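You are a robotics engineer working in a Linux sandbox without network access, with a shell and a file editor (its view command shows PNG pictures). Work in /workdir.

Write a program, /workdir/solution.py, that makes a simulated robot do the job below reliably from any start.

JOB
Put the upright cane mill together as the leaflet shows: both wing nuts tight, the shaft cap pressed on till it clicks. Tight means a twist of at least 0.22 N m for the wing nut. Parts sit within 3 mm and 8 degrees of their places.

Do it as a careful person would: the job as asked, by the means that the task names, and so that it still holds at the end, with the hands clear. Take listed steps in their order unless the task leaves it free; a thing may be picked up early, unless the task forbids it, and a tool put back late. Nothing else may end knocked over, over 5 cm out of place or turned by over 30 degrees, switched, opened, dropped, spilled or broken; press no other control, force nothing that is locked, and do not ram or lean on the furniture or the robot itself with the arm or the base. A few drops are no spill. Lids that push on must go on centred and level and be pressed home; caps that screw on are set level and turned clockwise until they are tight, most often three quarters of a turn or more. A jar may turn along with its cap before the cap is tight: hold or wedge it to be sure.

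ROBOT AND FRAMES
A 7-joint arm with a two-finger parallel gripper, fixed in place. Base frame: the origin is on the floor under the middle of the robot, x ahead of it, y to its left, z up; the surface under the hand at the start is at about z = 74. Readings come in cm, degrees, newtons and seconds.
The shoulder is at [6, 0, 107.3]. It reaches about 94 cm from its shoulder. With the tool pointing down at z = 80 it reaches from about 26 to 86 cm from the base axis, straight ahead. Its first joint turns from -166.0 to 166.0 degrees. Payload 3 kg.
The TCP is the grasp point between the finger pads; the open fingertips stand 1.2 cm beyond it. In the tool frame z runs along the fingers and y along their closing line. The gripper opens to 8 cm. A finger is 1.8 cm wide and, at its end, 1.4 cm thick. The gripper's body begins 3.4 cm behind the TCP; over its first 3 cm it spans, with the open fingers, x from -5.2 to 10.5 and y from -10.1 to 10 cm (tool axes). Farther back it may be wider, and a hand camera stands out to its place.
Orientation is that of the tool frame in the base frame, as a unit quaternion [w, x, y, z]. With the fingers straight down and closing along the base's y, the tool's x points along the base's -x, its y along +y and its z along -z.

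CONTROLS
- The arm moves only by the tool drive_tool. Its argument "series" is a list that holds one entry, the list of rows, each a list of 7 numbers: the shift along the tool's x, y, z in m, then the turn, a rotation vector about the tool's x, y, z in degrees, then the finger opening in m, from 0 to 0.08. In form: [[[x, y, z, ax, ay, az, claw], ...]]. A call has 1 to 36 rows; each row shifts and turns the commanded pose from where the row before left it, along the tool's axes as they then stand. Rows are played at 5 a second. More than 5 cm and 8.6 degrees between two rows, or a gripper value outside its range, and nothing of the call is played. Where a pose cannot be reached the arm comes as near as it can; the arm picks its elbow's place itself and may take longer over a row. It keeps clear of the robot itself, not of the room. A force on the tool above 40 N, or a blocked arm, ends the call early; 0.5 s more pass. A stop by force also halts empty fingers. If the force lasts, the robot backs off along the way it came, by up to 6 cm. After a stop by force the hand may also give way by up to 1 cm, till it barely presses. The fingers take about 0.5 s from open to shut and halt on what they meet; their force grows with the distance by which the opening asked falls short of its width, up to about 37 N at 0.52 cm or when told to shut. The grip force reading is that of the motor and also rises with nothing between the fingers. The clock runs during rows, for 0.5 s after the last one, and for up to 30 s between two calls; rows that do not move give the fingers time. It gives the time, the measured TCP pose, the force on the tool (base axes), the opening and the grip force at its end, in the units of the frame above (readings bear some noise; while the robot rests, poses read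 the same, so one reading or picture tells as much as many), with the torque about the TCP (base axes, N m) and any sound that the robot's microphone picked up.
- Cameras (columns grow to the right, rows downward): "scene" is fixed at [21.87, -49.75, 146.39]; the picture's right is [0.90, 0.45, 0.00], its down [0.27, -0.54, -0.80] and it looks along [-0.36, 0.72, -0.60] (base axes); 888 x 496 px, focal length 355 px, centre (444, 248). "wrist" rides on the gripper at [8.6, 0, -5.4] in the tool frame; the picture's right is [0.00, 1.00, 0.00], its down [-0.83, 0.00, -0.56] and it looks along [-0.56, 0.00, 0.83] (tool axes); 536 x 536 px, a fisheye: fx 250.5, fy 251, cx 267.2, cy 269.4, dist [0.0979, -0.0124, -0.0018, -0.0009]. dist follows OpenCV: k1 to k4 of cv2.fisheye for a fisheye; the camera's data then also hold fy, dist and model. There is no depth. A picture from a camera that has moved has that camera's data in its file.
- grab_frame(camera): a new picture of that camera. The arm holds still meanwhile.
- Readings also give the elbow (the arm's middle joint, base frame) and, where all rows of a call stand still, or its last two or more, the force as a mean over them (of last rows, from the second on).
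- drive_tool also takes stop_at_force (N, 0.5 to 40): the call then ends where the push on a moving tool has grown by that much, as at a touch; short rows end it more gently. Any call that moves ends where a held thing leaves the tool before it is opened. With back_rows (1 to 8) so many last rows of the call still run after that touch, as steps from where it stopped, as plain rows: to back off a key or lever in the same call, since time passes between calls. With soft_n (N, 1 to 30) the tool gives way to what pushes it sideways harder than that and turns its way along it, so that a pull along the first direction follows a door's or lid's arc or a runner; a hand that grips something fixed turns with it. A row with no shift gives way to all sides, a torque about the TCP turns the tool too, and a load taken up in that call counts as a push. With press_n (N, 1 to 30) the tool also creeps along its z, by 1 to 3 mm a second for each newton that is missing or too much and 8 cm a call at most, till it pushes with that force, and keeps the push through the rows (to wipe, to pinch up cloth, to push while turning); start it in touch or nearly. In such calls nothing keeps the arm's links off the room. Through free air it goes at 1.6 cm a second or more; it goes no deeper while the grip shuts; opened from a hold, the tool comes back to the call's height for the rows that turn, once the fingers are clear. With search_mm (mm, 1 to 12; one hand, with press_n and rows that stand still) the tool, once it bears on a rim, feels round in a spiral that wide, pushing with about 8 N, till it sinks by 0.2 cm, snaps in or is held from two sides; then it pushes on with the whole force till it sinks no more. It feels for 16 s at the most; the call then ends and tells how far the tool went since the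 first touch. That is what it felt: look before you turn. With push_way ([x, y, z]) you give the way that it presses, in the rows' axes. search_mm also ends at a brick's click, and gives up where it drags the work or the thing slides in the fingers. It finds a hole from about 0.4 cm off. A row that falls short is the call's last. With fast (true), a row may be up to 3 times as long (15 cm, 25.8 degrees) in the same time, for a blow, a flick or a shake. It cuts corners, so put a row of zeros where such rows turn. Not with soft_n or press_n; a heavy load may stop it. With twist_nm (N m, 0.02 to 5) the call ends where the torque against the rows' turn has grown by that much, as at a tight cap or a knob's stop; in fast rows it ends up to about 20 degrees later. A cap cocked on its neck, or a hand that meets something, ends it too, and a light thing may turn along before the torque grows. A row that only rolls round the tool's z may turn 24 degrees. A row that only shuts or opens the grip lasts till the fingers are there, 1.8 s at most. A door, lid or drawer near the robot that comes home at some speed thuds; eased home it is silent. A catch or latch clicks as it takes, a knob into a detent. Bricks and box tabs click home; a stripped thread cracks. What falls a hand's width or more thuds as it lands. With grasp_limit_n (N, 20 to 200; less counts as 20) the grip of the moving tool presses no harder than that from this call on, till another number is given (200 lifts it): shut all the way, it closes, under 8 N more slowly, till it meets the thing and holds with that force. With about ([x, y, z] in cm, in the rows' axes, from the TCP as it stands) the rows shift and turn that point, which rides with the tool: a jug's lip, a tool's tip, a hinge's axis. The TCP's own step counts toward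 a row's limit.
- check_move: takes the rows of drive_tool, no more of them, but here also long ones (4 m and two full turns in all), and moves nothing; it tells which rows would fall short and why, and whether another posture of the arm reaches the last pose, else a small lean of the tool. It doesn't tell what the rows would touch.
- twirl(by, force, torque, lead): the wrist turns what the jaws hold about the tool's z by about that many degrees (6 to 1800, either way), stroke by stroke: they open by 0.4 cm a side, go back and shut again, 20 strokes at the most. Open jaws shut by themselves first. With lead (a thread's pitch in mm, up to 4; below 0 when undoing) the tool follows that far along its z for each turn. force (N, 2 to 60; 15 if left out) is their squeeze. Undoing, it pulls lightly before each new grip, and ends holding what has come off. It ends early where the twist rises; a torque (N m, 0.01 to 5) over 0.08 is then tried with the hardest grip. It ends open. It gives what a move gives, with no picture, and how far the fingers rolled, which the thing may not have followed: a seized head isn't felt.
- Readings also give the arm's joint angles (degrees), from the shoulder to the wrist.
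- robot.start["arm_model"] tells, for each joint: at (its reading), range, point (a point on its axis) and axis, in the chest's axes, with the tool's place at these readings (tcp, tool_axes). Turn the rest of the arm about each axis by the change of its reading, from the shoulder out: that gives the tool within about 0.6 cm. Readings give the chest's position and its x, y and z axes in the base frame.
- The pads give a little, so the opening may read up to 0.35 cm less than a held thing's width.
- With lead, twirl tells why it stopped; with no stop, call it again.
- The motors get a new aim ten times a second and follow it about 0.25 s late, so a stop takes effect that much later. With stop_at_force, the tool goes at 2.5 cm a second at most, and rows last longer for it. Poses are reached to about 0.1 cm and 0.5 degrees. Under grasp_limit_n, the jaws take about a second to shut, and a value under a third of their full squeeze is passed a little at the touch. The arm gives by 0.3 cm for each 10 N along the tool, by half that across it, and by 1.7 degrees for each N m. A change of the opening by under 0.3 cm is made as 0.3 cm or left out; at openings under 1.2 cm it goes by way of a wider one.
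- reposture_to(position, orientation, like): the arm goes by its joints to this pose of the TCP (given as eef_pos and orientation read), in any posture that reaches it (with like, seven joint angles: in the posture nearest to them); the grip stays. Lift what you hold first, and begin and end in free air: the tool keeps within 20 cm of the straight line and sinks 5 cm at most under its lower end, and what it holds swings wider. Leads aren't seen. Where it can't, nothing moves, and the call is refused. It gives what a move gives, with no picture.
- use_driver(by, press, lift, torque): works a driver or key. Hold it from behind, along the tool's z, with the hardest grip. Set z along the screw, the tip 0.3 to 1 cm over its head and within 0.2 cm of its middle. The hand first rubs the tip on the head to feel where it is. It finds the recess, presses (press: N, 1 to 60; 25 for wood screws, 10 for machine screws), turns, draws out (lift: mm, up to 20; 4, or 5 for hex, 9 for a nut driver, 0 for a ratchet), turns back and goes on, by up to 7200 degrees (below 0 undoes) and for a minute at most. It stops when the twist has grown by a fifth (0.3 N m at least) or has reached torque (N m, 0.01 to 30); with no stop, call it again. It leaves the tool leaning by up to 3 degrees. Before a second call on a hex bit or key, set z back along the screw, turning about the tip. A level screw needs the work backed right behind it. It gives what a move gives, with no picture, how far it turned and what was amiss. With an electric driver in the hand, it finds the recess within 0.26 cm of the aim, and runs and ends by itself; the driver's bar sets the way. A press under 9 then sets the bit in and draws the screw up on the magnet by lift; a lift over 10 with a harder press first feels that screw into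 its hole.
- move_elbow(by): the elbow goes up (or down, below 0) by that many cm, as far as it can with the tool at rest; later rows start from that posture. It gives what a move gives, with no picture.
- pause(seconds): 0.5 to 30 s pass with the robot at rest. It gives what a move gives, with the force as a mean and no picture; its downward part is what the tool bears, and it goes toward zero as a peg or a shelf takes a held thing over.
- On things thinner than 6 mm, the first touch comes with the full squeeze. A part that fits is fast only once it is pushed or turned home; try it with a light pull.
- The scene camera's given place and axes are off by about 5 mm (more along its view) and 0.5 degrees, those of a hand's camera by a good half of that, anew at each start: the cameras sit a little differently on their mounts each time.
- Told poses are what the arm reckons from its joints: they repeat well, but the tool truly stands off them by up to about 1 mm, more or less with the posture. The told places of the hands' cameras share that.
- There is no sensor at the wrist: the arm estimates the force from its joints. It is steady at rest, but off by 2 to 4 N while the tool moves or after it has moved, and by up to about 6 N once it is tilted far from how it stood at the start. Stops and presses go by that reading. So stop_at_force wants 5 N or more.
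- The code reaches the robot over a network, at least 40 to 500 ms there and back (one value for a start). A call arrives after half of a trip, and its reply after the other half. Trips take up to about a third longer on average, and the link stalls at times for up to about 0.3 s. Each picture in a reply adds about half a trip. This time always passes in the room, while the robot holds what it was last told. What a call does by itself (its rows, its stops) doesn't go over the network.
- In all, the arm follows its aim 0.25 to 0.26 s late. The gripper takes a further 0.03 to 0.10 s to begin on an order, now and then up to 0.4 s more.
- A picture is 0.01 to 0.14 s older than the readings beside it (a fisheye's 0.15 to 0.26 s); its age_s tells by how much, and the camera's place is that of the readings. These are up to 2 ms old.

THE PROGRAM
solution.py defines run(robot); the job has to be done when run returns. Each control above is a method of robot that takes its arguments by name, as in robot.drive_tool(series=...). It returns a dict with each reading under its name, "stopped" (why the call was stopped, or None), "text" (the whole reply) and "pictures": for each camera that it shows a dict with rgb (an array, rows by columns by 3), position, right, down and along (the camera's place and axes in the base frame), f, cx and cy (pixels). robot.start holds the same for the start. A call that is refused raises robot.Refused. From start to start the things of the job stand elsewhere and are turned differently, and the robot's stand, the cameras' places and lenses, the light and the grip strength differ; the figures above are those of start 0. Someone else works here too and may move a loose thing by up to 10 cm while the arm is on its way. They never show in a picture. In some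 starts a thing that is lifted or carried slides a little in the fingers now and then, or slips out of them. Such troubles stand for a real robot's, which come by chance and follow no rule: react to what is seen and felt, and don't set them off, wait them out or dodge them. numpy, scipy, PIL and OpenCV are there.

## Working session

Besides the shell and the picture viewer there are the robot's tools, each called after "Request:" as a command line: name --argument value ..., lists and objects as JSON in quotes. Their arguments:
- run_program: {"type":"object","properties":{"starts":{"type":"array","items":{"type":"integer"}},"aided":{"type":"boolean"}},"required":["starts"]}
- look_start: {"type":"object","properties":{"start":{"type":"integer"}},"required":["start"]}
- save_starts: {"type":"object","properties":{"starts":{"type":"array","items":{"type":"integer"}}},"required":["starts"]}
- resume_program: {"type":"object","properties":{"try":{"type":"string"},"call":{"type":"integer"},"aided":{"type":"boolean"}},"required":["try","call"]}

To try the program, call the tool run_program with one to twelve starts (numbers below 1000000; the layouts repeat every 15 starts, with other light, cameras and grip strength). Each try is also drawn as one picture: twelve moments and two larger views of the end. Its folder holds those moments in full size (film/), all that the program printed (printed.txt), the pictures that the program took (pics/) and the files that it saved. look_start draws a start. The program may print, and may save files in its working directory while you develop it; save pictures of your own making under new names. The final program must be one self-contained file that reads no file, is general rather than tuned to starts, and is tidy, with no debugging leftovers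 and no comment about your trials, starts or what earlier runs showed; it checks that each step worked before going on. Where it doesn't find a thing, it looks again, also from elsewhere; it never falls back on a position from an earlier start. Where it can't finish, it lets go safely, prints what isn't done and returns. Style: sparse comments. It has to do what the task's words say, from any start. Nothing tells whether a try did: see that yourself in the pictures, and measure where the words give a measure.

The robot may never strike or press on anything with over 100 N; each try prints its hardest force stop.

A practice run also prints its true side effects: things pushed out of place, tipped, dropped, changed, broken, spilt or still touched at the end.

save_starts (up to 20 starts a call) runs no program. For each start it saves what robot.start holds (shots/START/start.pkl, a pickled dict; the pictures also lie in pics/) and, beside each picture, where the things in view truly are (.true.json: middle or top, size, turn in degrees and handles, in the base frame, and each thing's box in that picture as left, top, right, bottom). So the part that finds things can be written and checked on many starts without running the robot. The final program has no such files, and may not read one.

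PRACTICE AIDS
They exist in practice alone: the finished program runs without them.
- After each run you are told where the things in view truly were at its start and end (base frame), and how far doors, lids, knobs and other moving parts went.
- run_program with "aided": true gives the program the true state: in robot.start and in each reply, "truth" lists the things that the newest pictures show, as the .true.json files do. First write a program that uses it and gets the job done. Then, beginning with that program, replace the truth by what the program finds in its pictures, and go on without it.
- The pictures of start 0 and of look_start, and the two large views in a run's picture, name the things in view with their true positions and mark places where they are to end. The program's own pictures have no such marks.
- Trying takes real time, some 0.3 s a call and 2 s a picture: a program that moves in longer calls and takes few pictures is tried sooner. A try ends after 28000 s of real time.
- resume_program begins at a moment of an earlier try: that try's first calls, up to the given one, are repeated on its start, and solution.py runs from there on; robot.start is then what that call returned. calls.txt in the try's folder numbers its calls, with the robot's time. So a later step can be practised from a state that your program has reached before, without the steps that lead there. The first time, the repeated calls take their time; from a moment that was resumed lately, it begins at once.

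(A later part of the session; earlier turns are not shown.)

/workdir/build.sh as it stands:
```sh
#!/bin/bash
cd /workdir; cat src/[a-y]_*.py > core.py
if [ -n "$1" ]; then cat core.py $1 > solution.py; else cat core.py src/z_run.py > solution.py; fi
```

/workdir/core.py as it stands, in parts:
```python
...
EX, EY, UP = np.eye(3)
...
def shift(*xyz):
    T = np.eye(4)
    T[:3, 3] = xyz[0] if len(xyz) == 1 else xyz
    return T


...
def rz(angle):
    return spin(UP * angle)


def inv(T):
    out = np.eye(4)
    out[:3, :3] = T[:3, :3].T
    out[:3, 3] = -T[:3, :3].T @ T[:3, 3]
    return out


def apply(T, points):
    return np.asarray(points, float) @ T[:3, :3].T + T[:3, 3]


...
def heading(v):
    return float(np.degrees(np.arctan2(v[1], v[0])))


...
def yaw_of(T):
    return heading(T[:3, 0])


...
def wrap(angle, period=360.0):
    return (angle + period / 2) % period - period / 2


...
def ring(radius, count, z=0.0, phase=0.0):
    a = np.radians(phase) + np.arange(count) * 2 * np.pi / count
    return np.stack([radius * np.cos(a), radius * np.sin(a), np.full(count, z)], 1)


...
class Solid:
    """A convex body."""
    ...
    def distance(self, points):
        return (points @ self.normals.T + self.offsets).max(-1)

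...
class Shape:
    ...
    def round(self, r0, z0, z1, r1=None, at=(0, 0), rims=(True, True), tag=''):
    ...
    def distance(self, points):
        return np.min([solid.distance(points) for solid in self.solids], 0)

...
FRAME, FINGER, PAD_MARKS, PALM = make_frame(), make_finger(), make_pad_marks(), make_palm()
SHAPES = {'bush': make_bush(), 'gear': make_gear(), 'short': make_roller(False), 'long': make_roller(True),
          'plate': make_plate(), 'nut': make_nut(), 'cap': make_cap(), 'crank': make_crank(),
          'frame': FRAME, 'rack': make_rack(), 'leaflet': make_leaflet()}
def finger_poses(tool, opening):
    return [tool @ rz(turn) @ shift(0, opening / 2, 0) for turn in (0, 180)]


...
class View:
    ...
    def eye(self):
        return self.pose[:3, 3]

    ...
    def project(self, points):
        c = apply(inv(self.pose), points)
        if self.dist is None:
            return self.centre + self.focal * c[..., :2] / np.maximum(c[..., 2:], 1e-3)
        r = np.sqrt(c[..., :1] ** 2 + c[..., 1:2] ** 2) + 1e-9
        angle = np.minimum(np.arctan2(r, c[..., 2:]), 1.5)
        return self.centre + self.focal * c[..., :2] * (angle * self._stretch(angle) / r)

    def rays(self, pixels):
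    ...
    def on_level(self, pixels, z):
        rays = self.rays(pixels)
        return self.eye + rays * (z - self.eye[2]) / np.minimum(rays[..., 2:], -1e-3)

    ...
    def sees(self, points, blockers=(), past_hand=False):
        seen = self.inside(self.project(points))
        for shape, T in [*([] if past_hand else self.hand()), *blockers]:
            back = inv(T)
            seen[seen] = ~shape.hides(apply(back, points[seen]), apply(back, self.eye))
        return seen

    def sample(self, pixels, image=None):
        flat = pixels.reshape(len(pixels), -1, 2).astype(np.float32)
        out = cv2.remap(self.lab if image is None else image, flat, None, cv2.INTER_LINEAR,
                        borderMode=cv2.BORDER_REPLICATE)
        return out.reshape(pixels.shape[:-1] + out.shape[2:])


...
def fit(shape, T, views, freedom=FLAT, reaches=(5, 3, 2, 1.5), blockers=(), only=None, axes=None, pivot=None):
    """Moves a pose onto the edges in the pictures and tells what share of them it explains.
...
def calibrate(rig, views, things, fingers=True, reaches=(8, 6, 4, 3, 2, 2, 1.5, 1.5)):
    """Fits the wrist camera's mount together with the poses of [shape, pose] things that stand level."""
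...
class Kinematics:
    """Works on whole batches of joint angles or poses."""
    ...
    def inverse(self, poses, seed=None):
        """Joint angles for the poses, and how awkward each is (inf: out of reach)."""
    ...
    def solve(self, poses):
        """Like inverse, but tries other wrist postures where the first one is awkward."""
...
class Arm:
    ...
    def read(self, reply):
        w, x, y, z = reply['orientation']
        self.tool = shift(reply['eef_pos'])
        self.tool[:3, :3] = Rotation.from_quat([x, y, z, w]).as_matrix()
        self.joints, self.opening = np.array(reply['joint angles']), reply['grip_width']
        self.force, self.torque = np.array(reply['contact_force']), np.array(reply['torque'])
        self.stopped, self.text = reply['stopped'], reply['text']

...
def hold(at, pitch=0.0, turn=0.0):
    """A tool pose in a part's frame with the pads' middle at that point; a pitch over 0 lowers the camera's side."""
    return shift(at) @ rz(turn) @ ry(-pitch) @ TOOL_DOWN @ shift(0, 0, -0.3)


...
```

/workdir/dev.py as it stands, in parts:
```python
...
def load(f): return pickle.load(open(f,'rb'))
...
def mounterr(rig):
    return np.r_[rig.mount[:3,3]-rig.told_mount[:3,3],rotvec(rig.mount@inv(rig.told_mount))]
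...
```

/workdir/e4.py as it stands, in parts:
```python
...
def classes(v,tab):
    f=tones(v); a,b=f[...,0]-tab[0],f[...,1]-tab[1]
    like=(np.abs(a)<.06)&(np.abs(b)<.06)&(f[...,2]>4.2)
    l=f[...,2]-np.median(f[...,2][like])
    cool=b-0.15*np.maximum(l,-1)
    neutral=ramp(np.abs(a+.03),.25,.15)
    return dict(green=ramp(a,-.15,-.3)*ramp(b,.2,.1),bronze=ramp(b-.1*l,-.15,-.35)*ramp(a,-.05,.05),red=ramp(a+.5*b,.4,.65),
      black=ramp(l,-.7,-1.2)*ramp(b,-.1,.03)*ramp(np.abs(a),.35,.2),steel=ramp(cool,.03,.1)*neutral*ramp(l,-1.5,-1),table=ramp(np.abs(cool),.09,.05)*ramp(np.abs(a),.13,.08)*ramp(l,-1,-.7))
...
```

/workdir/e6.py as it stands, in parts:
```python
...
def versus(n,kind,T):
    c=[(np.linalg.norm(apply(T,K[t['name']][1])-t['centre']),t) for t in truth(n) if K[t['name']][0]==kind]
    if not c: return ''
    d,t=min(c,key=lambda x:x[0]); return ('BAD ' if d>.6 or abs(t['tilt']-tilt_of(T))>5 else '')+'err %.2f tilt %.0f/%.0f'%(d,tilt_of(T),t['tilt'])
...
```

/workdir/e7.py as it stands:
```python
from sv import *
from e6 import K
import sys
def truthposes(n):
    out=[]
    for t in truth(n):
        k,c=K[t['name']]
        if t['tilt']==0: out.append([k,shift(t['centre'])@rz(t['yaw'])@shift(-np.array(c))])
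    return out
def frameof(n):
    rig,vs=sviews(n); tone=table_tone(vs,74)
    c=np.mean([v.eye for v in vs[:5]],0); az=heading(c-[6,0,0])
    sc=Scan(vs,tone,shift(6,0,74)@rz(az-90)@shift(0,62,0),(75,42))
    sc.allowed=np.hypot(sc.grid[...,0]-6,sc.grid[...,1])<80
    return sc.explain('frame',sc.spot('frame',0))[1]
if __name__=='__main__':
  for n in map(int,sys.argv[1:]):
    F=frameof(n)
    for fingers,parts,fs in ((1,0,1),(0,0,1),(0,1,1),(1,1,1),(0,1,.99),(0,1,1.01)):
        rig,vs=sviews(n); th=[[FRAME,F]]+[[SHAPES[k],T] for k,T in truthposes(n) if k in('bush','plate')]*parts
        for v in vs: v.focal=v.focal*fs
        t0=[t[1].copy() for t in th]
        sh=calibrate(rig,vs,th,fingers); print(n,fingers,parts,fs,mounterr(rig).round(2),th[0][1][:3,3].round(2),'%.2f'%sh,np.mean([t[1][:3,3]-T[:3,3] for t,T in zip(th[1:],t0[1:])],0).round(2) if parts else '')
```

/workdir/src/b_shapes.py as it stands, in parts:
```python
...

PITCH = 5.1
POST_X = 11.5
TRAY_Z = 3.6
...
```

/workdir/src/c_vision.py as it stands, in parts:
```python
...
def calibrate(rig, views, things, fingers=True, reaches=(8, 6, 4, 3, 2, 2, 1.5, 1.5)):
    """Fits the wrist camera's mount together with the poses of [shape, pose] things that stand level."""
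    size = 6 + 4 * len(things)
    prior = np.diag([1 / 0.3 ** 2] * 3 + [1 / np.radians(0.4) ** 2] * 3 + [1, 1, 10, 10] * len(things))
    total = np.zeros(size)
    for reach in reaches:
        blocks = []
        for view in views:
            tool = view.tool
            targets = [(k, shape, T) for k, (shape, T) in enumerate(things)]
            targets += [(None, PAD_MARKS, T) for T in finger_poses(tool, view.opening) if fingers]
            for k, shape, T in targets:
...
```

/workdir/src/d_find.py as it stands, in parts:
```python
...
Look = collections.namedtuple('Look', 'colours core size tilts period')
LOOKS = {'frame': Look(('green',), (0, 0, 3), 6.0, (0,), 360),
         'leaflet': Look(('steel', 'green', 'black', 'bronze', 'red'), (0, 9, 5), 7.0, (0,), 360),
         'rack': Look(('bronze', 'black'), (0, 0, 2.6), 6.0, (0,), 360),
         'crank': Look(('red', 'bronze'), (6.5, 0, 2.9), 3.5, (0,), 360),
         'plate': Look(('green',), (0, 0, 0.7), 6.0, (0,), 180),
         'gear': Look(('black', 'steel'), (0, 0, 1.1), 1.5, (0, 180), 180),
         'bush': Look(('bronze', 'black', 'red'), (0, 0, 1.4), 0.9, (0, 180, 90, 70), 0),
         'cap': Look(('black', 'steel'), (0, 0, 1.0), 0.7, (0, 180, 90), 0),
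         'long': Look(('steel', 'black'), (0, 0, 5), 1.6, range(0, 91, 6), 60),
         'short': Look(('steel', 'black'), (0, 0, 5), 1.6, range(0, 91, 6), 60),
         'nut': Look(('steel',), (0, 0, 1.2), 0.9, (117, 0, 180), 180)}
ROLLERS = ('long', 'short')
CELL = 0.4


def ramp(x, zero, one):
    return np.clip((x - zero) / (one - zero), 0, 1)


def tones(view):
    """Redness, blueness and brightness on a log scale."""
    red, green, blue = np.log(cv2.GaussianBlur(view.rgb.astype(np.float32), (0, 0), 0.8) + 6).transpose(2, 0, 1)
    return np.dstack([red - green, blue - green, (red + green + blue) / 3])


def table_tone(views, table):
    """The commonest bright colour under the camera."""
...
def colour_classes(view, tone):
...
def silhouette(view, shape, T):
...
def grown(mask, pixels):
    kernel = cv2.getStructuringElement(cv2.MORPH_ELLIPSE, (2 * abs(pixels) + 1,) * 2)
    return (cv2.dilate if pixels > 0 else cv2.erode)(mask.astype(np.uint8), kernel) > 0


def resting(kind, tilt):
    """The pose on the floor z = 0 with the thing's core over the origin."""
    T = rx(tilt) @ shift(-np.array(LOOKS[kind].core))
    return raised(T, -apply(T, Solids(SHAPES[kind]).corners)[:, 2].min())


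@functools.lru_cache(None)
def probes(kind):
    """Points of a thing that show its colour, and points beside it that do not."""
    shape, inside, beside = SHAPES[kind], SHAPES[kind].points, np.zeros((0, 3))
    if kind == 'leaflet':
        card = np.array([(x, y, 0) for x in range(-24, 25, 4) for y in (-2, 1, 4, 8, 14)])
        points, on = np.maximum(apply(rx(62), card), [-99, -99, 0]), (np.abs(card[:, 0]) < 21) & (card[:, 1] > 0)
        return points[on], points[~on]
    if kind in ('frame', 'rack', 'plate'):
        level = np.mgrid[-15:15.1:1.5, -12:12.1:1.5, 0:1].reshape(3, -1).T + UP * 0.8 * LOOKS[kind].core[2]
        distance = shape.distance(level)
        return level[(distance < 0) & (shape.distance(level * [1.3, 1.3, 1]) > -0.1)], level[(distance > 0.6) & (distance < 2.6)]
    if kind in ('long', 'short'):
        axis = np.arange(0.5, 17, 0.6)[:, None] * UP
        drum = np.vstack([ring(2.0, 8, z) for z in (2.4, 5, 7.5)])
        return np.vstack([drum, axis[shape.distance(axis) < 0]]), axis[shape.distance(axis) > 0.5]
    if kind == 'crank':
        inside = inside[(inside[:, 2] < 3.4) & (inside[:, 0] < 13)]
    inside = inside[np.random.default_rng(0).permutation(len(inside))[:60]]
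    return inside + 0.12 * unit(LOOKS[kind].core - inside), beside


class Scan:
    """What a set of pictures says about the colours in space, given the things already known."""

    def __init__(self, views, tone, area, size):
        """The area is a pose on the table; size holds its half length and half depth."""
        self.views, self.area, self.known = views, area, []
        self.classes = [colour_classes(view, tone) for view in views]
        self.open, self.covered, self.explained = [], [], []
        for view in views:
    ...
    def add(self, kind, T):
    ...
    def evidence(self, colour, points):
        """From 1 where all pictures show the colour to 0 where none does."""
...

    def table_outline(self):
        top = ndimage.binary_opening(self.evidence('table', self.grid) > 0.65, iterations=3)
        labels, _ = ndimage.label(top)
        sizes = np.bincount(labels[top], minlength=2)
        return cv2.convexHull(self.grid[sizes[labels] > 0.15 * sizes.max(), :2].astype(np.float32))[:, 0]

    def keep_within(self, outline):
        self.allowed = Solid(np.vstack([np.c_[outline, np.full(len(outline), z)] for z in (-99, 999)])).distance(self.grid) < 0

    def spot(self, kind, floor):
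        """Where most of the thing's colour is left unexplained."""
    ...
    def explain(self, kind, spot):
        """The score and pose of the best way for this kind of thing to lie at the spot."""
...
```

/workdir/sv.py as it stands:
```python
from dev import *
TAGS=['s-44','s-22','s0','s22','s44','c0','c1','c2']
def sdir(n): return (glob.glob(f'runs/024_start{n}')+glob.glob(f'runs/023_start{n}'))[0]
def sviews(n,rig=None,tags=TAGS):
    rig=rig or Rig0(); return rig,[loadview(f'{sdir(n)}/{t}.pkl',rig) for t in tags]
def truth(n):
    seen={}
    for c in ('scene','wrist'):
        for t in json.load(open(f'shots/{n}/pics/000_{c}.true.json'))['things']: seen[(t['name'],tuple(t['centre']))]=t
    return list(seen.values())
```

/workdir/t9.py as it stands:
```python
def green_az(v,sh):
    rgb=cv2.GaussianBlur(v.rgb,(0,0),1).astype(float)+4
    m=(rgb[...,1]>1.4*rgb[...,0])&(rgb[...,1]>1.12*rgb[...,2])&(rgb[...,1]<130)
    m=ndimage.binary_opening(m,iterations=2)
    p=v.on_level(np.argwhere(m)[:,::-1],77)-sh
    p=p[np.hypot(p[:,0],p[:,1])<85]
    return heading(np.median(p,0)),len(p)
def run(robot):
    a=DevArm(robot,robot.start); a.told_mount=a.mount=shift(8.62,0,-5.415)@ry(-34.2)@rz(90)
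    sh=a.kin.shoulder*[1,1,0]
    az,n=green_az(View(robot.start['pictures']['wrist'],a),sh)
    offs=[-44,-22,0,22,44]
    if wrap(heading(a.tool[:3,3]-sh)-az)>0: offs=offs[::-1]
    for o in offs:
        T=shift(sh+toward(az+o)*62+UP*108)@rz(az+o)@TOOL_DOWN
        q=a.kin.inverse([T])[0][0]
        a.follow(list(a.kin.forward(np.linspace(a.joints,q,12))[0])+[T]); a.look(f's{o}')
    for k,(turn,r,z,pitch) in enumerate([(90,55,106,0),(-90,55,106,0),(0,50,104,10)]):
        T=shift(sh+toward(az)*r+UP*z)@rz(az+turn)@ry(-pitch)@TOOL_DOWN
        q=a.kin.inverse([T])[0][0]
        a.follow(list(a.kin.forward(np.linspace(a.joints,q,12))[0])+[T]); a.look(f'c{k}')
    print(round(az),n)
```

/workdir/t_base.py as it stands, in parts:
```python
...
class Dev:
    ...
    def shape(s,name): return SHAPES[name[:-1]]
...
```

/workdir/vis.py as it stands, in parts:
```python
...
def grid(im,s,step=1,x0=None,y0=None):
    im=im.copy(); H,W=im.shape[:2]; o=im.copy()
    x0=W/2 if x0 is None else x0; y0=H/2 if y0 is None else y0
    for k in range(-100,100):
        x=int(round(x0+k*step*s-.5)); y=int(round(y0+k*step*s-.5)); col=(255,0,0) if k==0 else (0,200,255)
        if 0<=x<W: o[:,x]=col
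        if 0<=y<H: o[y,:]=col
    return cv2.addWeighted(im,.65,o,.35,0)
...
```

```bash
cd /workdir && cat > e8.py <<'E'
from e7 import *
ims=[]
for n in map(int,sys.argv[1:]):
    F=frameof(n)
    rig,vs=sviews(n); th=[[FRAME,F]]
    s0=calibrate(rig,vs,th,False); m0=mounterr(rig)
    th+=[[SHAPES[k],T] for k,T in truthposes(n) if k in('bush','plate')]
    s1=calibrate(rig,vs,th,False,(3,2,1.5)); m1=mounterr(rig)
    pm=[fit(PAD_MARKS,T,vs[2:3],(1,1,1,0,0,0),(5,3,2,1.5),axes=vs[2].tool) for T in finger_poses(vs[2].tool,vs[2].opening)]
    d=[(inv(vs[2].tool)@T)[:3,3].round(2) for T,_ in pm]
    s2=calibrate(rig,vs,th,True,(5,4,3,2,1.5,1.5)); m2=mounterr(rig)
    print(n,m0.round(2),'%.2f'%s0,m1.round(2),'%.2f'%s1,m2.round(2),'%.2f z %.2f'%(s2,th[0][1][2,3]),*d,'%.2f %.2f'%(pm[0][1],pm[1][1]))
E
(python3 e8.py 0 1 2 3 4 5 6 > /tmp/a.txt & python3 e8.py 7 8 9 10 11 12 13 14 > /tmp/b.txt; wait); cat /tmp/a.txt /tmp/b.txt
```

```text
0 [ 0.02 -0.12 -0.07  0.17 -0.14 -0.12] 0.59 [-0.02 -0.14 -0.12  0.14 -0.07 -0.13] 0.66 [ 0.   -0.17 -0.06  0.1  -0.1  -0.13] 0.68 z 73.93 [ 0.01  4.   -0.08] [-0.01 -3.97 -0.05] 0.88 0.78
1 [ 0.01  0.28 -0.11  0.07 -0.23 -0.03] 0.63 [-0.02  0.3  -0.19  0.09 -0.19 -0.01] 0.72 [-0.03  0.21 -0.19 -0.03 -0.17 -0.01] 0.73 z 73.96 [ 0.07  4.04 -0.04] [ 0.03 -3.91 -0.03] 0.76 0.91
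2 [-0.11  0.01  0.44 -0.08 -0.25 -0.18] 0.60 [-0.18  0.    0.52 -0.09 -0.09 -0.2 ] 0.69 [-0.18 -0.    0.53 -0.09 -0.09 -0.2 ] 0.70 z 73.92 [ 0.02  3.99 -0.03] [ 0.01 -3.99 -0.01] 0.80 0.76
3 [ 0.15  0.21 -0.23  0.2   0.28  0.02] 0.44 [ 0.18  0.21 -0.28  0.2   0.23  0.  ] 0.52 [ 0.34  0.19 -0.14  0.18 -0.   -0.  ] 0.55 z 73.83 [-0.09  3.99 -0.14] [-0.21 -4.04 -0.05] 0.76 0.79
4 [ 0.27  0.12 -0.69 -0.18  0.22 -0.08] 0.61 [ 0.27  0.13 -0.78 -0.16  0.24 -0.07] 0.70 [ 0.28  0.1  -0.75 -0.2   0.23 -0.07] 0.72 z 73.86 [-0.02  4.02 -0.03] [-0.04 -3.99  0.  ] 0.89 0.82
5 [ 0.18  0.32 -0.1   0.01 -0.29 -0.07] 0.56 [ 0.16  0.3  -0.2  -0.03 -0.24 -0.07] 0.63 [ 0.16  0.2  -0.07 -0.17 -0.25 -0.08] 0.65 z 73.93 [ 0.01  4.07 -0.13] [-0.03 -3.94 -0.1 ] 0.77 0.79
6 [-0.09  0.1   0.11 -0.38 -0.2  -0.22] 0.56 [-0.13  0.08  0.14 -0.42 -0.13 -0.24] 0.64 [-0.11  0.07  0.03 -0.44 -0.16 -0.25] 0.66 z 73.88 [0.   3.99 0.1 ] [-0.08 -4.03  0.16] 0.81 0.75
7 [ 0.24  0.06 -0.42  0.1  -0.09  0.23] 0.56 [ 0.21  0.04 -0.38  0.08 -0.04  0.23] 0.64 [ 0.18  0.04 -0.32  0.08  0.01  0.23] 0.67 z 73.91 [ 0.01  4.01 -0.05] [ 0.02 -4.01 -0.04] 0.85 0.73
8 [-0.35 -0.31  0.17 -0.11 -0.08 -0.  ] 0.56 [-0.39 -0.31  0.23 -0.1  -0.02  0.02] 0.63 [-0.33 -0.31  0.32 -0.1  -0.09  0.01] 0.65 z 73.99 [-0.05  4.   -0.09] [-0.03 -3.99 -0.08] 0.81 0.86
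9 [-0.06  0.04  0.    0.37 -0.25 -0.28] 0.54 [-0.09  0.03 -0.15  0.32 -0.16 -0.33] 0.61 [-0.12 -0.05 -0.14  0.21 -0.12 -0.34] 0.63 z 73.88 [ 0.03  4.06 -0.02] [-0.03 -3.97  0.03] 0.80 0.88
10 [-0.2  -0.23 -0.4   0.17  0.01  0.  ] 0.47 [-0.22 -0.22 -0.5   0.18  0.04 -0.01] 0.55 [-0.11 -0.34 -0.39  0.01 -0.11 -0.02] 0.57 z 73.84 [-0.07  4.1  -0.09] [-0.17 -3.97 -0.02] 0.83 0.87
11 [ 0.09  0.06 -0.25  0.04  0.05  0.09] 0.61 [ 0.06  0.04 -0.25  0.01  0.11  0.1 ] 0.69 [ 0.08  0.03 -0.16  0.    0.08  0.1 ] 0.70 z 73.92 [-0.04  4.02 -0.09] [-0.02 -3.99 -0.07] 0.85 0.79
12 [ 0.08  0.18 -0.16 -0.05 -0.24 -0.17] 0.63 [ 0.01  0.17 -0.26 -0.07 -0.09 -0.17] 0.71 [ 0.01  0.15 -0.26 -0.09 -0.1  -0.17] 0.73 z 73.91 [ 0.02  4.   -0.02] [ 0.06 -3.95 -0.04] 0.86 0.74
13 [ 0.33  0.28 -0.77 -0.02 -0.09 -0.11] 0.60 [ 0.3   0.28 -0.8  -0.04 -0.02 -0.14] 0.69 [ 0.27  0.19 -0.78 -0.16  0.01 -0.13] 0.70 z 73.89 [ 0.09  4.04 -0.07] [ 0.01 -3.93 -0.03] 0.84 0.89
14 [-0.12  0.01  0.4  -0.06  0.19  0.21] 0.46 [-0.12 -0.05  0.3  -0.15  0.22  0.16] 0.53 [-0.12 -0.13  0.23 -0.25  0.21  0.16] 0.56 z 73.83 [-0.02  4.08  0.09] [ 0.1  -3.87  0.02] 0.88 0.85
```

```bash
cd /workdir && python3 - <<'E'
s=open('src/d_find.py').read()
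s=s.replace('''    def table_outline(self):
        top = ndimage.binary_opening(self.evidence('table', self.grid) > 0.65, iterations=3)''','''    def table_outline(self):
        top = ndimage.binary_opening((self.evidence('table', self.grid) > 0.65) & self.allowed, iterations=3)''')
open('src/d_find.py','w').write(s)
s=open('src/c_vision.py').read()
s=s.replace("[1, 1, 10, 10] * len(things)","[1, 1, 1e5, 10] * len(things)")
open('src/c_vision.py','w').write(s)
s=open('e6.py').read()
a=s.index("    rig,vs=sviews"); 
s=s[:a]+'''    rig,vs=sviews(n); tone=table_tone(vs,74)
    c=np.mean([v.eye for v in vs[:5]],0); az=heading(c-[6,0,0])
    sc=Scan(vs,tone,shift(6,0,74)@rz(az-90)@shift(0,58,0),(75,42))
    sc.allowed=np.hypot(sc.grid[...,0]-6,sc.grid[...,1])<95
    out=sc.table_outline(); sc.keep_within(out); found=[]; low={}
    for kinds,floor,count in ((('frame',),0,1),(('leaflet',),0,1),(('rack',),0,1),(('crank',),2.6,1),(('plate',),0,1),(('gear',),0,3),(('bush',),0,6),(('cap',),0,1),(ROLLERS,0,3),(('nut',),0,2)):
      for i in range(count+1):
        sp=sc.spot(kinds[0],floor)
        if sp is None:
            if i<count: print(n,kinds,'BAD none')
            continue
        res=[(*sc.explain(k,sp),k,sc.options) for k in kinds]; s,T,kind,opt=max(res,key=lambda r:r[0])
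        if i==count: low[kinds[0]]+='/%.2f'%s; continue
        if kind=='frame':
            th=[[FRAME,T]]; sh=calibrate(rig,vs,th,False); sh=calibrate(rig,vs,th,True,(5,4,3,2,1.5,1.5)); T=th[0][1]
        sc.add(kind,T); found.append((kind,T)); low[kinds[0]]=min(low.get(kinds[0],'9'),'%.2f'%s)
        if 'BAD' in versus(n,kind,T): print(n,kind,T[:2,3].round(1),'%.0f'%yaw_of(T),'s %.2f'%s,' '.join('%.2f+%.2f'%o[2:] for r in res for o in r[3]),versus(n,kind,T))
    print(n,'t %.0f'%(time.time()-t0),*[k[:2]+' '+v for k,v in low.items()],'rel %.0f %.0f'%(wrap(yaw_of(found[0][1])-yaw_of(found[3][1])),wrap(yaw_of(found[2][1])-yaw_of(found[3][1])))); pickle.dump((found,rig.mount,out),open(f'v/found{n}.pkl','wb'))
'''
open('e6.py','w').write(s)
E
cat > both.sh <<'E'
#!/bin/bash
export OMP_NUM_THREADS=1 OPENBLAS_NUM_THREADS=1
(python3 $1 0 1 2 3 4 5 6 > /tmp/a.txt 2>&1 & python3 $1 7 8 9 10 11 12 13 14 > /tmp/b.txt 2>&1; wait); cat /tmp/a.txt /tmp/b.txt
E
chmod +x both.sh; ./build.sh t9.py; ./both.sh e6.py
```

```text
0 t 18 fr 1.13/0.51 le 1.32/0.37 ra 1.58/0.27 cr 1.54 pl 1.65 ge 1.41/0.41 bu 1.61/1.11 ca 1.33/0.23 lo 1.49/0.53 nu 1.31/0.80 rel -0 -0
1 t 16 fr 1.15/0.50 le 1.36/0.43 ra 1.61/0.28 cr 1.49/0.63 pl 1.66 ge 1.57/0.35 bu 1.67/0.99 ca 1.40/0.88 lo 1.38/0.54 nu 1.46/1.06 rel -6 -0
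2 t 18 fr 1.05/0.50 le 1.48/0.46 ra 1.60/0.26 cr 1.56/0.66 pl 1.68 ge 1.20/0.38 bu 1.61/1.08 ca 1.30/0.85 lo 1.35/0.52 nu 1.59/0.96 rel 1 0
3 long [25.  49.8] 58 s 1.14 0.81+0.16 0.83+0.31 0.79+0.17 0.74+0.40 BAD err 0.30 tilt 22/14
3 t 17 fr 1.16/0.51 le 1.33/0.36 ra 1.30/0.22 cr 1.45/0.81 pl 1.42 ge 1.24/0.35 bu 1.28/0.92 ca 1.15/1.05 lo 1.14/0.42 nu 1.14/0.75 rel 0 0
4 short [58.9 48.6] -154 s 1.46 0.87+0.49 0.89+0.30 0.91+0.50 0.92+0.53 BAD err 41.22 tilt 0/0
4 t 17 fr 1.16/0.50 le 1.46/0.40 ra 1.54/0.26 cr 1.56 pl 1.61 ge 1.25/0.41 bu 1.60/1.09 ca 1.41/0.91 lo 1.46/0.48 nu 1.48/0.75 rel -5 0
5 t 17 fr 1.10/0.50 le 1.29/0.45 ra 1.53/0.25 cr 1.54/0.80 pl 1.61 ge 1.36/0.38 bu 1.46/1.10 ca 1.44/0.80 lo 1.40/0.62 nu 1.44/0.96 rel -0 0
6 short [29.2 67.8] 74 s 1.25 0.70+0.50 0.77+0.19 0.69+0.51 0.79+0.26 BAD err 10.31 tilt 0/0
6 nut [22.  27.7] -85 s 1.08 0.79+0.24 0.79+0.26 0.76+0.22 BAD err 45.25 tilt 117/117
6 t 16 fr 1.10/0.46 le 1.44/0.47 ra 1.54/0.25 cr 1.51 pl 1.60 ge 1.23/0.30 bu 1.39/1.15 ca 1.04/0.62 lo 1.25/0.45 nu 1.08/0.88 rel -5 0
7 t 18 fr 1.25/0.51 le 1.45/0.52 ra 1.49/0.23 cr 1.52/0.59 pl 1.54 ge 1.23/0.34 bu 1.54/1.18 ca 1.40/0.65 lo 1.37/0.91 nu 1.33/0.81 rel -0 -0
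8 t 16 fr 1.05/0.52 le 1.35/0.45 ra 1.50/0.23 cr 1.51/0.74 pl 1.51 ge 1.43/0.36 bu 1.52/0.79 ca 1.15/0.71 lo 1.27/0.68 nu 1.06/0.70 rel 3 0
9 plate [42.8 18.9] 90 s 0.21 -0.11+0.26 -0.12+0.28 -0.11+0.27 -0.12+0.28 BAD err 8.12 tilt 0/0
9 t 19 fr 0.98/0.52 le 1.35/0.48 ra 1.58/0.25 cr 1.48/0.64 pl 0.21/1.59 ge 1.31/0.33 bu 1.45/1.09 ca 1.16/0.60 lo 1.47/0.48 nu 1.20/0.71 rel -16 0
10 nut [86.6 24.1] 155 s 1.21 0.85+0.31 0.84+0.26 0.84+0.36 BAD err 0.91 tilt 117/117
10 t 16 fr 1.05/0.48 le 1.24/0.34 ra 1.39/0.26 cr 1.48 pl 1.41 ge 1.27/0.35 bu 1.36 ca 1.13/0.75 lo 1.28/0.44 nu 1.21/1.01 rel 8 0
11 t 16 fr 1.25/0.47 le 1.43/0.39 ra 1.59/0.23 cr 1.61 pl 1.63 ge 1.36/0.35 bu 1.63/1.11 ca 1.30/0.65 lo 1.34/0.45 nu 1.15/1.02 rel -0 0
12 nut [65.8 33.6] -1 s 1.01 0.62+0.34 0.67+0.32 0.55+0.32 BAD err 0.85 tilt 117/117
12 t 16 fr 1.17/0.50 le 1.43/0.45 ra 1.62/0.24 cr 1.59 pl 1.69 ge 1.57/0.58 bu 1.57/1.18 ca 1.21/0.81 lo 1.47/0.52 nu 1.01/1.18 rel 3 0
13 long [76.4 18. ] -28 s 1.14 0.75+0.23 0.91+0.23 0.78+0.23 0.87+0.24 BAD err 4.36 tilt 29/59
13 nut [72.6 17.1] 72 s 1.13 0.77+0.28 0.80+0.33 0.82+0.25 BAD err 23.12 tilt 0/117
13 t 17 fr 1.11/0.50 le 1.48/0.47 ra 1.59/0.28 cr 1.59/0.65 pl 1.61 ge 1.33/0.34 bu 1.60/1.14 ca 1.32/0.83 lo 1.14/0.71 nu 1.13/1.49 rel -4 -0
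14 t 17 fr 1.14/0.53 le 1.17/0.45 ra 1.33/0.19 cr 1.45 pl 1.35 ge 1.25/0.36 bu 1.41/0.81 ca 1.09/0.56 lo 1.31/0.41 nu 1.21/0.90 rel 0 0
```

```bash
cd /workdir && python3 - <<'E'
s=open('src/d_find.py').read()
a=s.index('class Scan')
s=s[:a]+'''def best_views(views, point, blockers=(), count=4):
    """The nearest pictures that show a point."""
    ranked = sorted(views, key=lambda view: np.linalg.norm(view.eye - point)
                    + 100 * (not view.sees(point[None])[0]) + 15 * (not view.sees(point[None], blockers)[0]))
    return ranked[:count]


class Scan:
    """What a set of pictures says about the colours in space, given the things already known."""

    def __init__(self, views, tone, cells, allowed):
        """cells is a grid of points on the table; things are looked for over the allowed ones."""
        self.views, self.cells, self.allowed = views, cells, allowed
        self.classes = [colour_classes(view, tone) for view in views]
        self.trust = []
        for view in views:
            pixels = np.mgrid[1.5:view.rgb.shape[0]:4, 1.5:view.rgb.shape[1]:4][::-1].transpose(1, 2, 0)
            seen = view.sees((view.eye + 60 * view.rays(pixels)).reshape(-1, 3)).reshape(pixels.shape[:2])
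            nearness = np.clip(38 / np.linalg.norm(view.on_level(pixels, TABLE) - view.eye, axis=-1), 0.6, 1.7) ** 2
            self.trust.append(cv2.resize((grown(seen, -2) * nearness).astype(np.float32), view.rgb.shape[1::-1]))
        self.known, self.masks, self.layers, self.projected = [], [], {}, {}

    def add(self, kind, T):
        self.known.append((SHAPES[kind], T))
        masks = [silhouette(view, SHAPES[kind], T) for view in self.views]
        self.masks.append((LOOKS[kind].colours, [(grown(mask, 3), grown(mask, -2)) for mask in masks]))
        self.layers = {}

    def keep(self, count):
        """Forgets all but the first things."""
        self.known, self.masks, self.layers = self.known[:count], self.masks[:count], {}

    def layer(self, k, colour):
        """The colour and its weight in one picture; known things explain their own colours and blurred outlines."""
        shown = self.classes[k][colour]
        weight, faint = self.trust[k].copy(), self.trust[k] * np.maximum(shown, 0.1)
        for colours, masks in self.masks:
            outer, inner = masks[k]
            np.minimum(weight, faint, out=weight, where=outer)
            if colour in colours or colour == 'steel':
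                weight[outer if colour in colours else outer & ~inner] = 0
        return np.dstack([shown * weight, weight]).astype(np.float32)

    def evidence(self, colour, points=None, height=0.0):
        """From 1 where all pictures show the colour to 0 where none does; without points, over the cells."""
        if colour not in self.layers:
            self.layers[colour] = [self.layer(k, colour) for k in range(len(self.views))]
        if points is None and height not in self.projected:
            self.projected[height] = [view.project(self.cells + UP * height).astype(np.float32) for view in self.views]
        pixels = self.projected[height] if points is None else [view.project(points) for view in self.views]
        total = sum(view.sample(at, layer) for view, at, layer in zip(self.views, pixels, self.layers[colour]))
        return (total[..., 0] + 0.09) / (total[..., 1] + 0.3)

    def table_outline(self):
        top = ndimage.binary_opening((self.evidence('table') > 0.65) & self.allowed, iterations=3)
        labels, _ = ndimage.label(top)
        sizes = np.bincount(labels[top], minlength=2)
        return self.cells[sizes[labels] > 0.15 * sizes.max()]

    def spot(self, kind, floor, allowed):
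        """Where most of the thing's colour is left unexplained."""
        look = LOOKS[kind]
        heights = {round(apply(resting(kind, tilt), look.core)[2] / 1.3) * 1.3 for tilts in look.tilts for tilt in tilts}
        seen = allowed * np.max([ndimage.gaussian_filter(
            ramp(self.evidence(look.colours[0], height=floor + height), 0.35, 1) * self.allowed,
            look.size / CELL) for height in heights], 0)
        return self.cells.reshape(-1, 3)[seen.argmax()] + UP * floor if seen.max() > 0.02 else None

    def match(self, kind, poses):
        inside, beside = probes(kind)
        points = np.einsum('nij,pj->npi', poses[:, :3, :3], np.vstack([inside, beside])) + poses[:, None, :3, 3]
        seen = self.evidence(LOOKS[kind].colours[0], points)
        return (seen[:, :len(inside)].sum(1) - seen[:, len(inside):].sum(1)) / len(inside)

    def guess(self, kind, spot, tilts, yaws):
        """The pose near a spot that covers most of the thing's colour."""
        look, random, count = LOOKS[kind], np.random.default_rng(0), 240
        rests = np.array([resting(kind, tilt) for tilt in tilts])
        spread = np.array([0.6 * look.size, 0.6 * look.size, 25, len(rests) / 3])
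        tries = np.c_[random.normal(0, spread[0], (count, 2)), random.uniform(*yaws, count), random.uniform(0, len(rests), count)]
        for shrink in (0.6, 0.35, 0.2, 0.1, 0):
            poses = np.tile(np.eye(4), (count, 1, 1))
            poses[:, :3, :3] = Rotation.from_rotvec(tries[:, 2:3] * UP, degrees=True).as_matrix()
            poses[:, :3, 3] = spot + np.c_[tries[:, :2], np.zeros(count)]
            poses = poses @ rests[np.clip(tries[:, 3].astype(int), 0, len(rests) - 1)]
            order = np.argsort(-self.match(kind, poses))
            tries = np.repeat(tries[order[:count // 20]], 20, 0) + random.normal(0, 1, (count, 4)) * spread * shrink
        return poses[order[0]]

    def explain(self, kind, spot):
        """The best way for this kind of thing to lie at the spot."""
        look, best = LOOKS[kind], None
        views = best_views(self.views, spot + UP * 2, self.known, 4 if look.size < 3 else 6)
        for tilts in look.tilts:
            for yaws in ((0, 90), (90, 180), (180, 270), (270, 360)) if look.size > 3 else ((0, 360),):
                T = self.guess(kind, spot, tilts, yaws)
                lean = 0.3 * (len(tilts) > 1)
                T, share = fit(SHAPES[kind], T, views, (1, 1, lean, lean, lean, 0.5),
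                               (5, 3, 2) if look.size < 3 else (8, 5, 3, 2), self.known, pivot=np.array(look.core))
                score = self.match(kind, T[None])[0] + share + 0.08 * (tilts == look.tilts[0])
                if best is None or score > best.score:
                    best = Thing(kind, T, score)
            if best.score > 1.45:
                break
        return best

    def search(self, kinds, floor=0.0):
        """The likeliest things of one kind, or rollers of both; some may be missing."""
        count, allowed, found = len(self.known), self.allowed.copy(), []
        for _ in range(len(kinds) + 3):
            spot = self.spot(kinds[0], floor, allowed)
            if spot is None or sum(max(thing.score for thing in ways.values()) > 1.35 for ways in found) == len(kinds):
                break
            ways = {kind: self.explain(kind, spot) for kind in set(kinds)}
            best = max(ways.values(), key=lambda thing: thing.score)
            allowed &= np.linalg.norm((self.cells - spot)[..., :2], axis=-1) > min(LOOKS[best.kind].size, 1.5) + 1
            if best.score > 0.8:
                found.append(ways)
                self.add(best.kind, best.pose)
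        self.keep(count)
        found = sorted(found, key=lambda ways: -max(thing.score for thing in ways.values()))[:len(kinds)]
        things = max(([ways[kind] for ways, kind in zip(found, order)] for order in set(itertools.permutations(kinds))),
                     key=lambda things: sum(thing.score for thing in things))
        for thing in things:
            self.add(thing.kind, thing.pose)
        return things
'''
s=s.replace("6.0, (0,), 360","6.0, UPRIGHT, 360").replace("7.0, (0,)","7.0, UPRIGHT").replace("3.5, (0,)","3.5, UPRIGHT").replace("6.0, (0,)","6.0, UPRIGHT")
s=s.replace("(0, 180), 180)","((0,), (180,)), 180)").replace("(0, 180, 90, 70)","((0,), (180,), (90,), (70,))").replace("(0, 180, 90), 0","((0,), (180,), (90,)), 0").replace("range(0, 91, 6)","ROLLER_TILTS").replace("(117, 0, 180)","((117,), (0,), (180,))")
s=s.replace("LOOKS = {","UPRIGHT, ROLLER_TILTS = ((0,),), ((0,), (90,), *(range(low, low + 20, 4) for low in range(6, 70, 20)))\nLOOKS = {")
s=s.replace("CELL = 0.4\n",'''CELL = 0.4


class Thing:
    def __init__(self, kind, pose, score=0.0):
        self.kind, self.shape, self.pose, self.score = kind, SHAPES[kind], pose, score
        self.seated = False

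    @property
    def core(self):
        return apply(self.pose, LOOKS[self.kind].core)
''')
s=s.replace("def resting(","@functools.lru_cache(None)\ndef resting(")
s=s.replace("""    inside = inside[np.random""","""    else:
        beside = ring(np.hypot(*inside[:, :2].T).max() + 1.1, 16, 1.0)
    inside = inside[np.random""")
open('src/d_find.py','w').write(s)
s=open('src/b_shapes.py').read()
s=s.replace("PITCH = 5.1\n","TABLE = 74.0\nPITCH = 5.1\n")
open('src/b_shapes.py','w').write(s)
s=open('e6.py').read()
a=s.index("    sc=Scan"); 
s=s[:a]+'''    xs,ys=np.arange(-75,75,CELL),np.arange(18,98,CELL)
    cells=apply(shift(6,0,74)@rz(az-90),np.stack(np.broadcast_arrays(xs[None],ys[:,None],0.),-1))
    sc=Scan(vs,tone,cells,np.hypot(cells[...,0]-6,cells[...,1])<95)
    out=sc.table_outline(); sc.allowed=Solid(np.vstack([out-UP*9,out+UP*9])).distance(cells)<0
    F=sc.search(['frame'])[0]
    th=[[FRAME,F.pose]]; sh=calibrate(rig,vs,th,False); sh=calibrate(rig,vs,th,True,(5,4,3,2,1.5,1.5)); F.pose=th[0][1]
    sc=Scan(vs,tone,cells,sc.allowed); sc.add('frame',F.pose); found=[F]; low=[]
    for kinds,floor in ((['leaflet'],0),(['rack'],0),(['crank'],2.6),(['plate'],0),(['gear']*3,0),(['bush']*6,0),(['cap'],0),(['long','short','short'],0),(['nut']*2,0)):
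        th=sc.search(kinds,floor); found+=th; low.append(kinds[0][:2]+' %.2f'%min([t.score for t in th]+[9]))
        if len(th)<len(kinds): print(n,'missing',kinds[0])
        for t in th:
            if 'BAD' in versus(n,t.kind,t.pose): print(n,t.kind,t.core.round(1),'s %.2f'%t.score,versus(n,t.kind,t.pose))
    print(n,'t %.0f'%(time.time()-t0),*low); pickle.dump(([(t.kind,t.pose) for t in found],rig.mount,out),open(f'v/found{n}.pkl','wb'))
'''
open('e6.py','w').write(s)
E
./build.sh t9.py; ./both.sh e6.py
```

```text
0 t 15 le 1.31 ra 1.57 cr 1.55 pl 1.66 ge 1.41 bu 1.63 ca 1.37 lo 1.45 nu 1.32
1 t 17 le 1.35 ra 1.61 cr 1.51 pl 1.68 ge 1.58 bu 1.68 ca 1.37 lo 1.31 nu 1.45
2 t 19 le 1.47 ra 1.59 cr 1.57 pl 1.69 ge 1.22 bu 1.60 ca 1.30 lo 1.30 nu 1.53
3 long [25.7 48.4 78.9] s 1.00 BAD err 1.92 tilt 0/14
3 t 26 le 1.31 ra 1.32 cr 1.47 pl 1.37 ge 1.26 bu 1.30 ca 1.16 lo 1.00 nu 1.13
4 t 13 le 1.45 ra 1.54 cr 1.57 pl 1.61 ge 1.46 bu 1.61 ca 1.38 lo 1.41 nu 1.45
5 nut [35.1 22.9 75.2] s 1.17 BAD err 0.90 tilt 180/117
5 t 17 le 1.29 ra 1.53 cr 1.54 pl 1.62 ge 1.35 bu 1.46 ca 1.47 lo 1.40 nu 1.17
6 t 21 le 1.41 ra 1.55 cr 1.53 pl 1.61 ge 1.26 bu 1.43 ca 1.09 lo 1.19 nu 1.07
7 nut [ 35.3 -18.3  75.2] s 1.07 BAD err 0.92 tilt 180/117
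7 t 15 le 1.44 ra 1.51 cr 1.53 pl 1.48 ge 1.26 bu 1.54 ca 1.39 lo 1.37 nu 1.07
8 nut [ 78.9 -11.4  75.2] s 1.30 BAD err 0.57 tilt 180/117
8 nut [69.7 10.6 74.7] s 0.99 BAD err 1.20 tilt 117/117
8 t 21 le 1.32 ra 1.52 cr 1.51 pl 1.53 ge 1.26 bu 1.51 ca 1.21 lo 1.29 nu 0.99
9 nut [ 87.3 -20.   75.2] s 1.23 BAD err 0.54 tilt 180/117
9 t 16 le 1.31 ra 1.56 cr 1.47 pl 1.60 ge 1.16 bu 1.48 ca 1.14 lo 1.46 nu 1.20
10 nut [85.8 24.6 75.2] s 1.15 BAD err 0.63 tilt 180/117
10 t 22 le 1.22 ra 1.40 cr 1.49 pl 1.41 ge 1.27 bu 1.41 ca 1.17 lo 1.22 nu 1.15
11 t 21 le 1.40 ra 1.60 cr 1.62 pl 1.65 ge 1.29 bu 1.64 ca 1.31 lo 1.34 nu 1.17
12 t 15 le 1.41 ra 1.61 cr 1.59 pl 1.70 ge 1.57 bu 1.59 ca 1.24 lo 1.44 nu 1.21
13 long [74.8 15.9 78.8] s 1.13 BAD err 4.86 tilt 26/59
13 t 19 le 1.46 ra 1.58 cr 1.60 pl 1.59 ge 1.33 bu 1.57 ca 1.35 lo 1.13 nu 1.37
14 t 24 le 1.16 ra 1.33 cr 1.46 pl 1.25 ge 1.24 bu 1.41 ca 1.20 lo 1.18 nu 1.17
```

```bash
cd /workdir && cat > e9.py <<'E'
from sv import *
import sys
for n in (0,9,14):
    kin=Kinematics(load(f'shots/{n}/start.pkl')); F=dict(load(f'v/found{n}.pkl')[0])['frame']
    if n==0: print(kin.limits.T, kin.points.round(1))
    print('start',n,'r',np.hypot(F[0,3]-6,F[1,3]).round(),'yaw-az',round(wrap(yaw_of(F)+90-heading(F[:3,3]-[6,0,0]))))
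    rnd=np.random.default_rng(0)
    for x in (11.5,-11.5):
      for pitch in (79,):
        turns=np.arange(0,360,30)
        poses=np.array([F@hold([x,0,18.8],pitch,t) for t in turns])
        q0,s0=kin.solve(poses)
        for t,P,qa,sa in zip(turns,poses,q0,s0):
            seeds=np.c_[np.full(40,heading(P[:3,3]-[6,0,0])),rnd.uniform(0,50,40),rnd.uniform(-30,30,40),rnd.uniform(70,130,40),rnd.uniform(-160,160,40),rnd.uniform(0,120,40),rnd.uniform(-200,110,40)]
            q,s=kin.inverse(np.tile(P,(40,1,1)),seeds); i=s.argmin()
            print(x,'points to %4.0f'%heading((inv(F)@P)[:3,2]),'solve %.1f'%sa,qa.round().astype(int) if np.isfinite(sa) else '','| best %.1f'%s[i],q[i].round().astype(int) if np.isfinite(s[i]) else '')
    break
E
python3 e9.py
```

```text
[[-164.  -99. -164.    6. -164.  -33. -209.]
 [ 164.   99.  164.  174.  164.  179.  119.]] [[  6.    0.  107.3]
 [  6.    0.  107.3]
 [ -4.9  -7.6 136. ]
 [  1.2  -3.3 139.4]
 [ 32.5  19.2 131.9]
 [ 32.5  19.2 131.9]
 [ 39.6  24.4 121.2]]
start 0 r 64.0 yaw-az -12
11.5 points to   -0 solve inf  | best inf 
11.5 points to   30 solve inf  | best 1.9 [129  80 -76 123 -14  23 109]
11.5 points to   60 solve 1.2 [  68   21  -12  129 -129   55 -200] | best 0.7 [  88   25  -34  128 -127   48 -195]
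11.5 points to   90 solve inf  | best inf 
11.5 points to  120 solve 0.1 [  20   21   19  129  134   52 -163] | best 0.0 [  38   20    0  130  135   56 -159]
11.5 points to  150 solve 0.0 [  23   28    9  118   95   69 -146] | best 0.0 [  30   28    0  118   97   72 -146]
11.5 points to  180 solve 0.0 [  24   42    5   95   67   91 -138] | best 0.0 [  28   41    0   95   70   93 -139]
11.5 points to -150 solve 0.0 [  28   62    3   57   51  120 -134] | best 0.0 [  29   62    1   57   53  121 -134]
11.5 points to -120 solve inf  | best inf 
11.5 points to  -90 solve inf  | best inf 
11.5 points to  -60 solve inf  | best inf 
11.5 points to  -30 solve inf  | best inf 
-11.5 points to   -0 solve inf  | best 2.3 [104  80 -52  47 -17 107 113]
-11.5 points to   30 solve inf  | best 2.1 [131  72 -65  95 -20  58 112]
-11.5 points to   60 solve 2.5 [145  89 -77 119   4  10  94] | best 2.4 [144  86 -77 119  -7  10 102]
-11.5 points to   90 solve inf  | best 0.6 [  82   25  -11  121 -144   48 -195]
-11.5 points to  120 solve inf  | best inf 
-11.5 points to  150 solve 0.1 [  36   30   22  117  116   50 -155] | best 0.0 [  57   28    0  118  121   58 -151]
-11.5 points to  180 solve 0.0 [  44   38    8  102   84   75 -139] | best 0.0 [  50   38    0  102   87   78 -139]
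-11.5 points to -150 solve 0.0 [  46   56    5   70   62  102 -131] | best 0.0 [  49   56    0   70   65  104 -131]
-11.5 points to -120 solve inf  | best inf 
-11.5 points to  -90 solve inf  | best inf 
-11.5 points to  -60 solve inf  | best inf 
-11.5 points to  -30 solve inf  | best inf 
```

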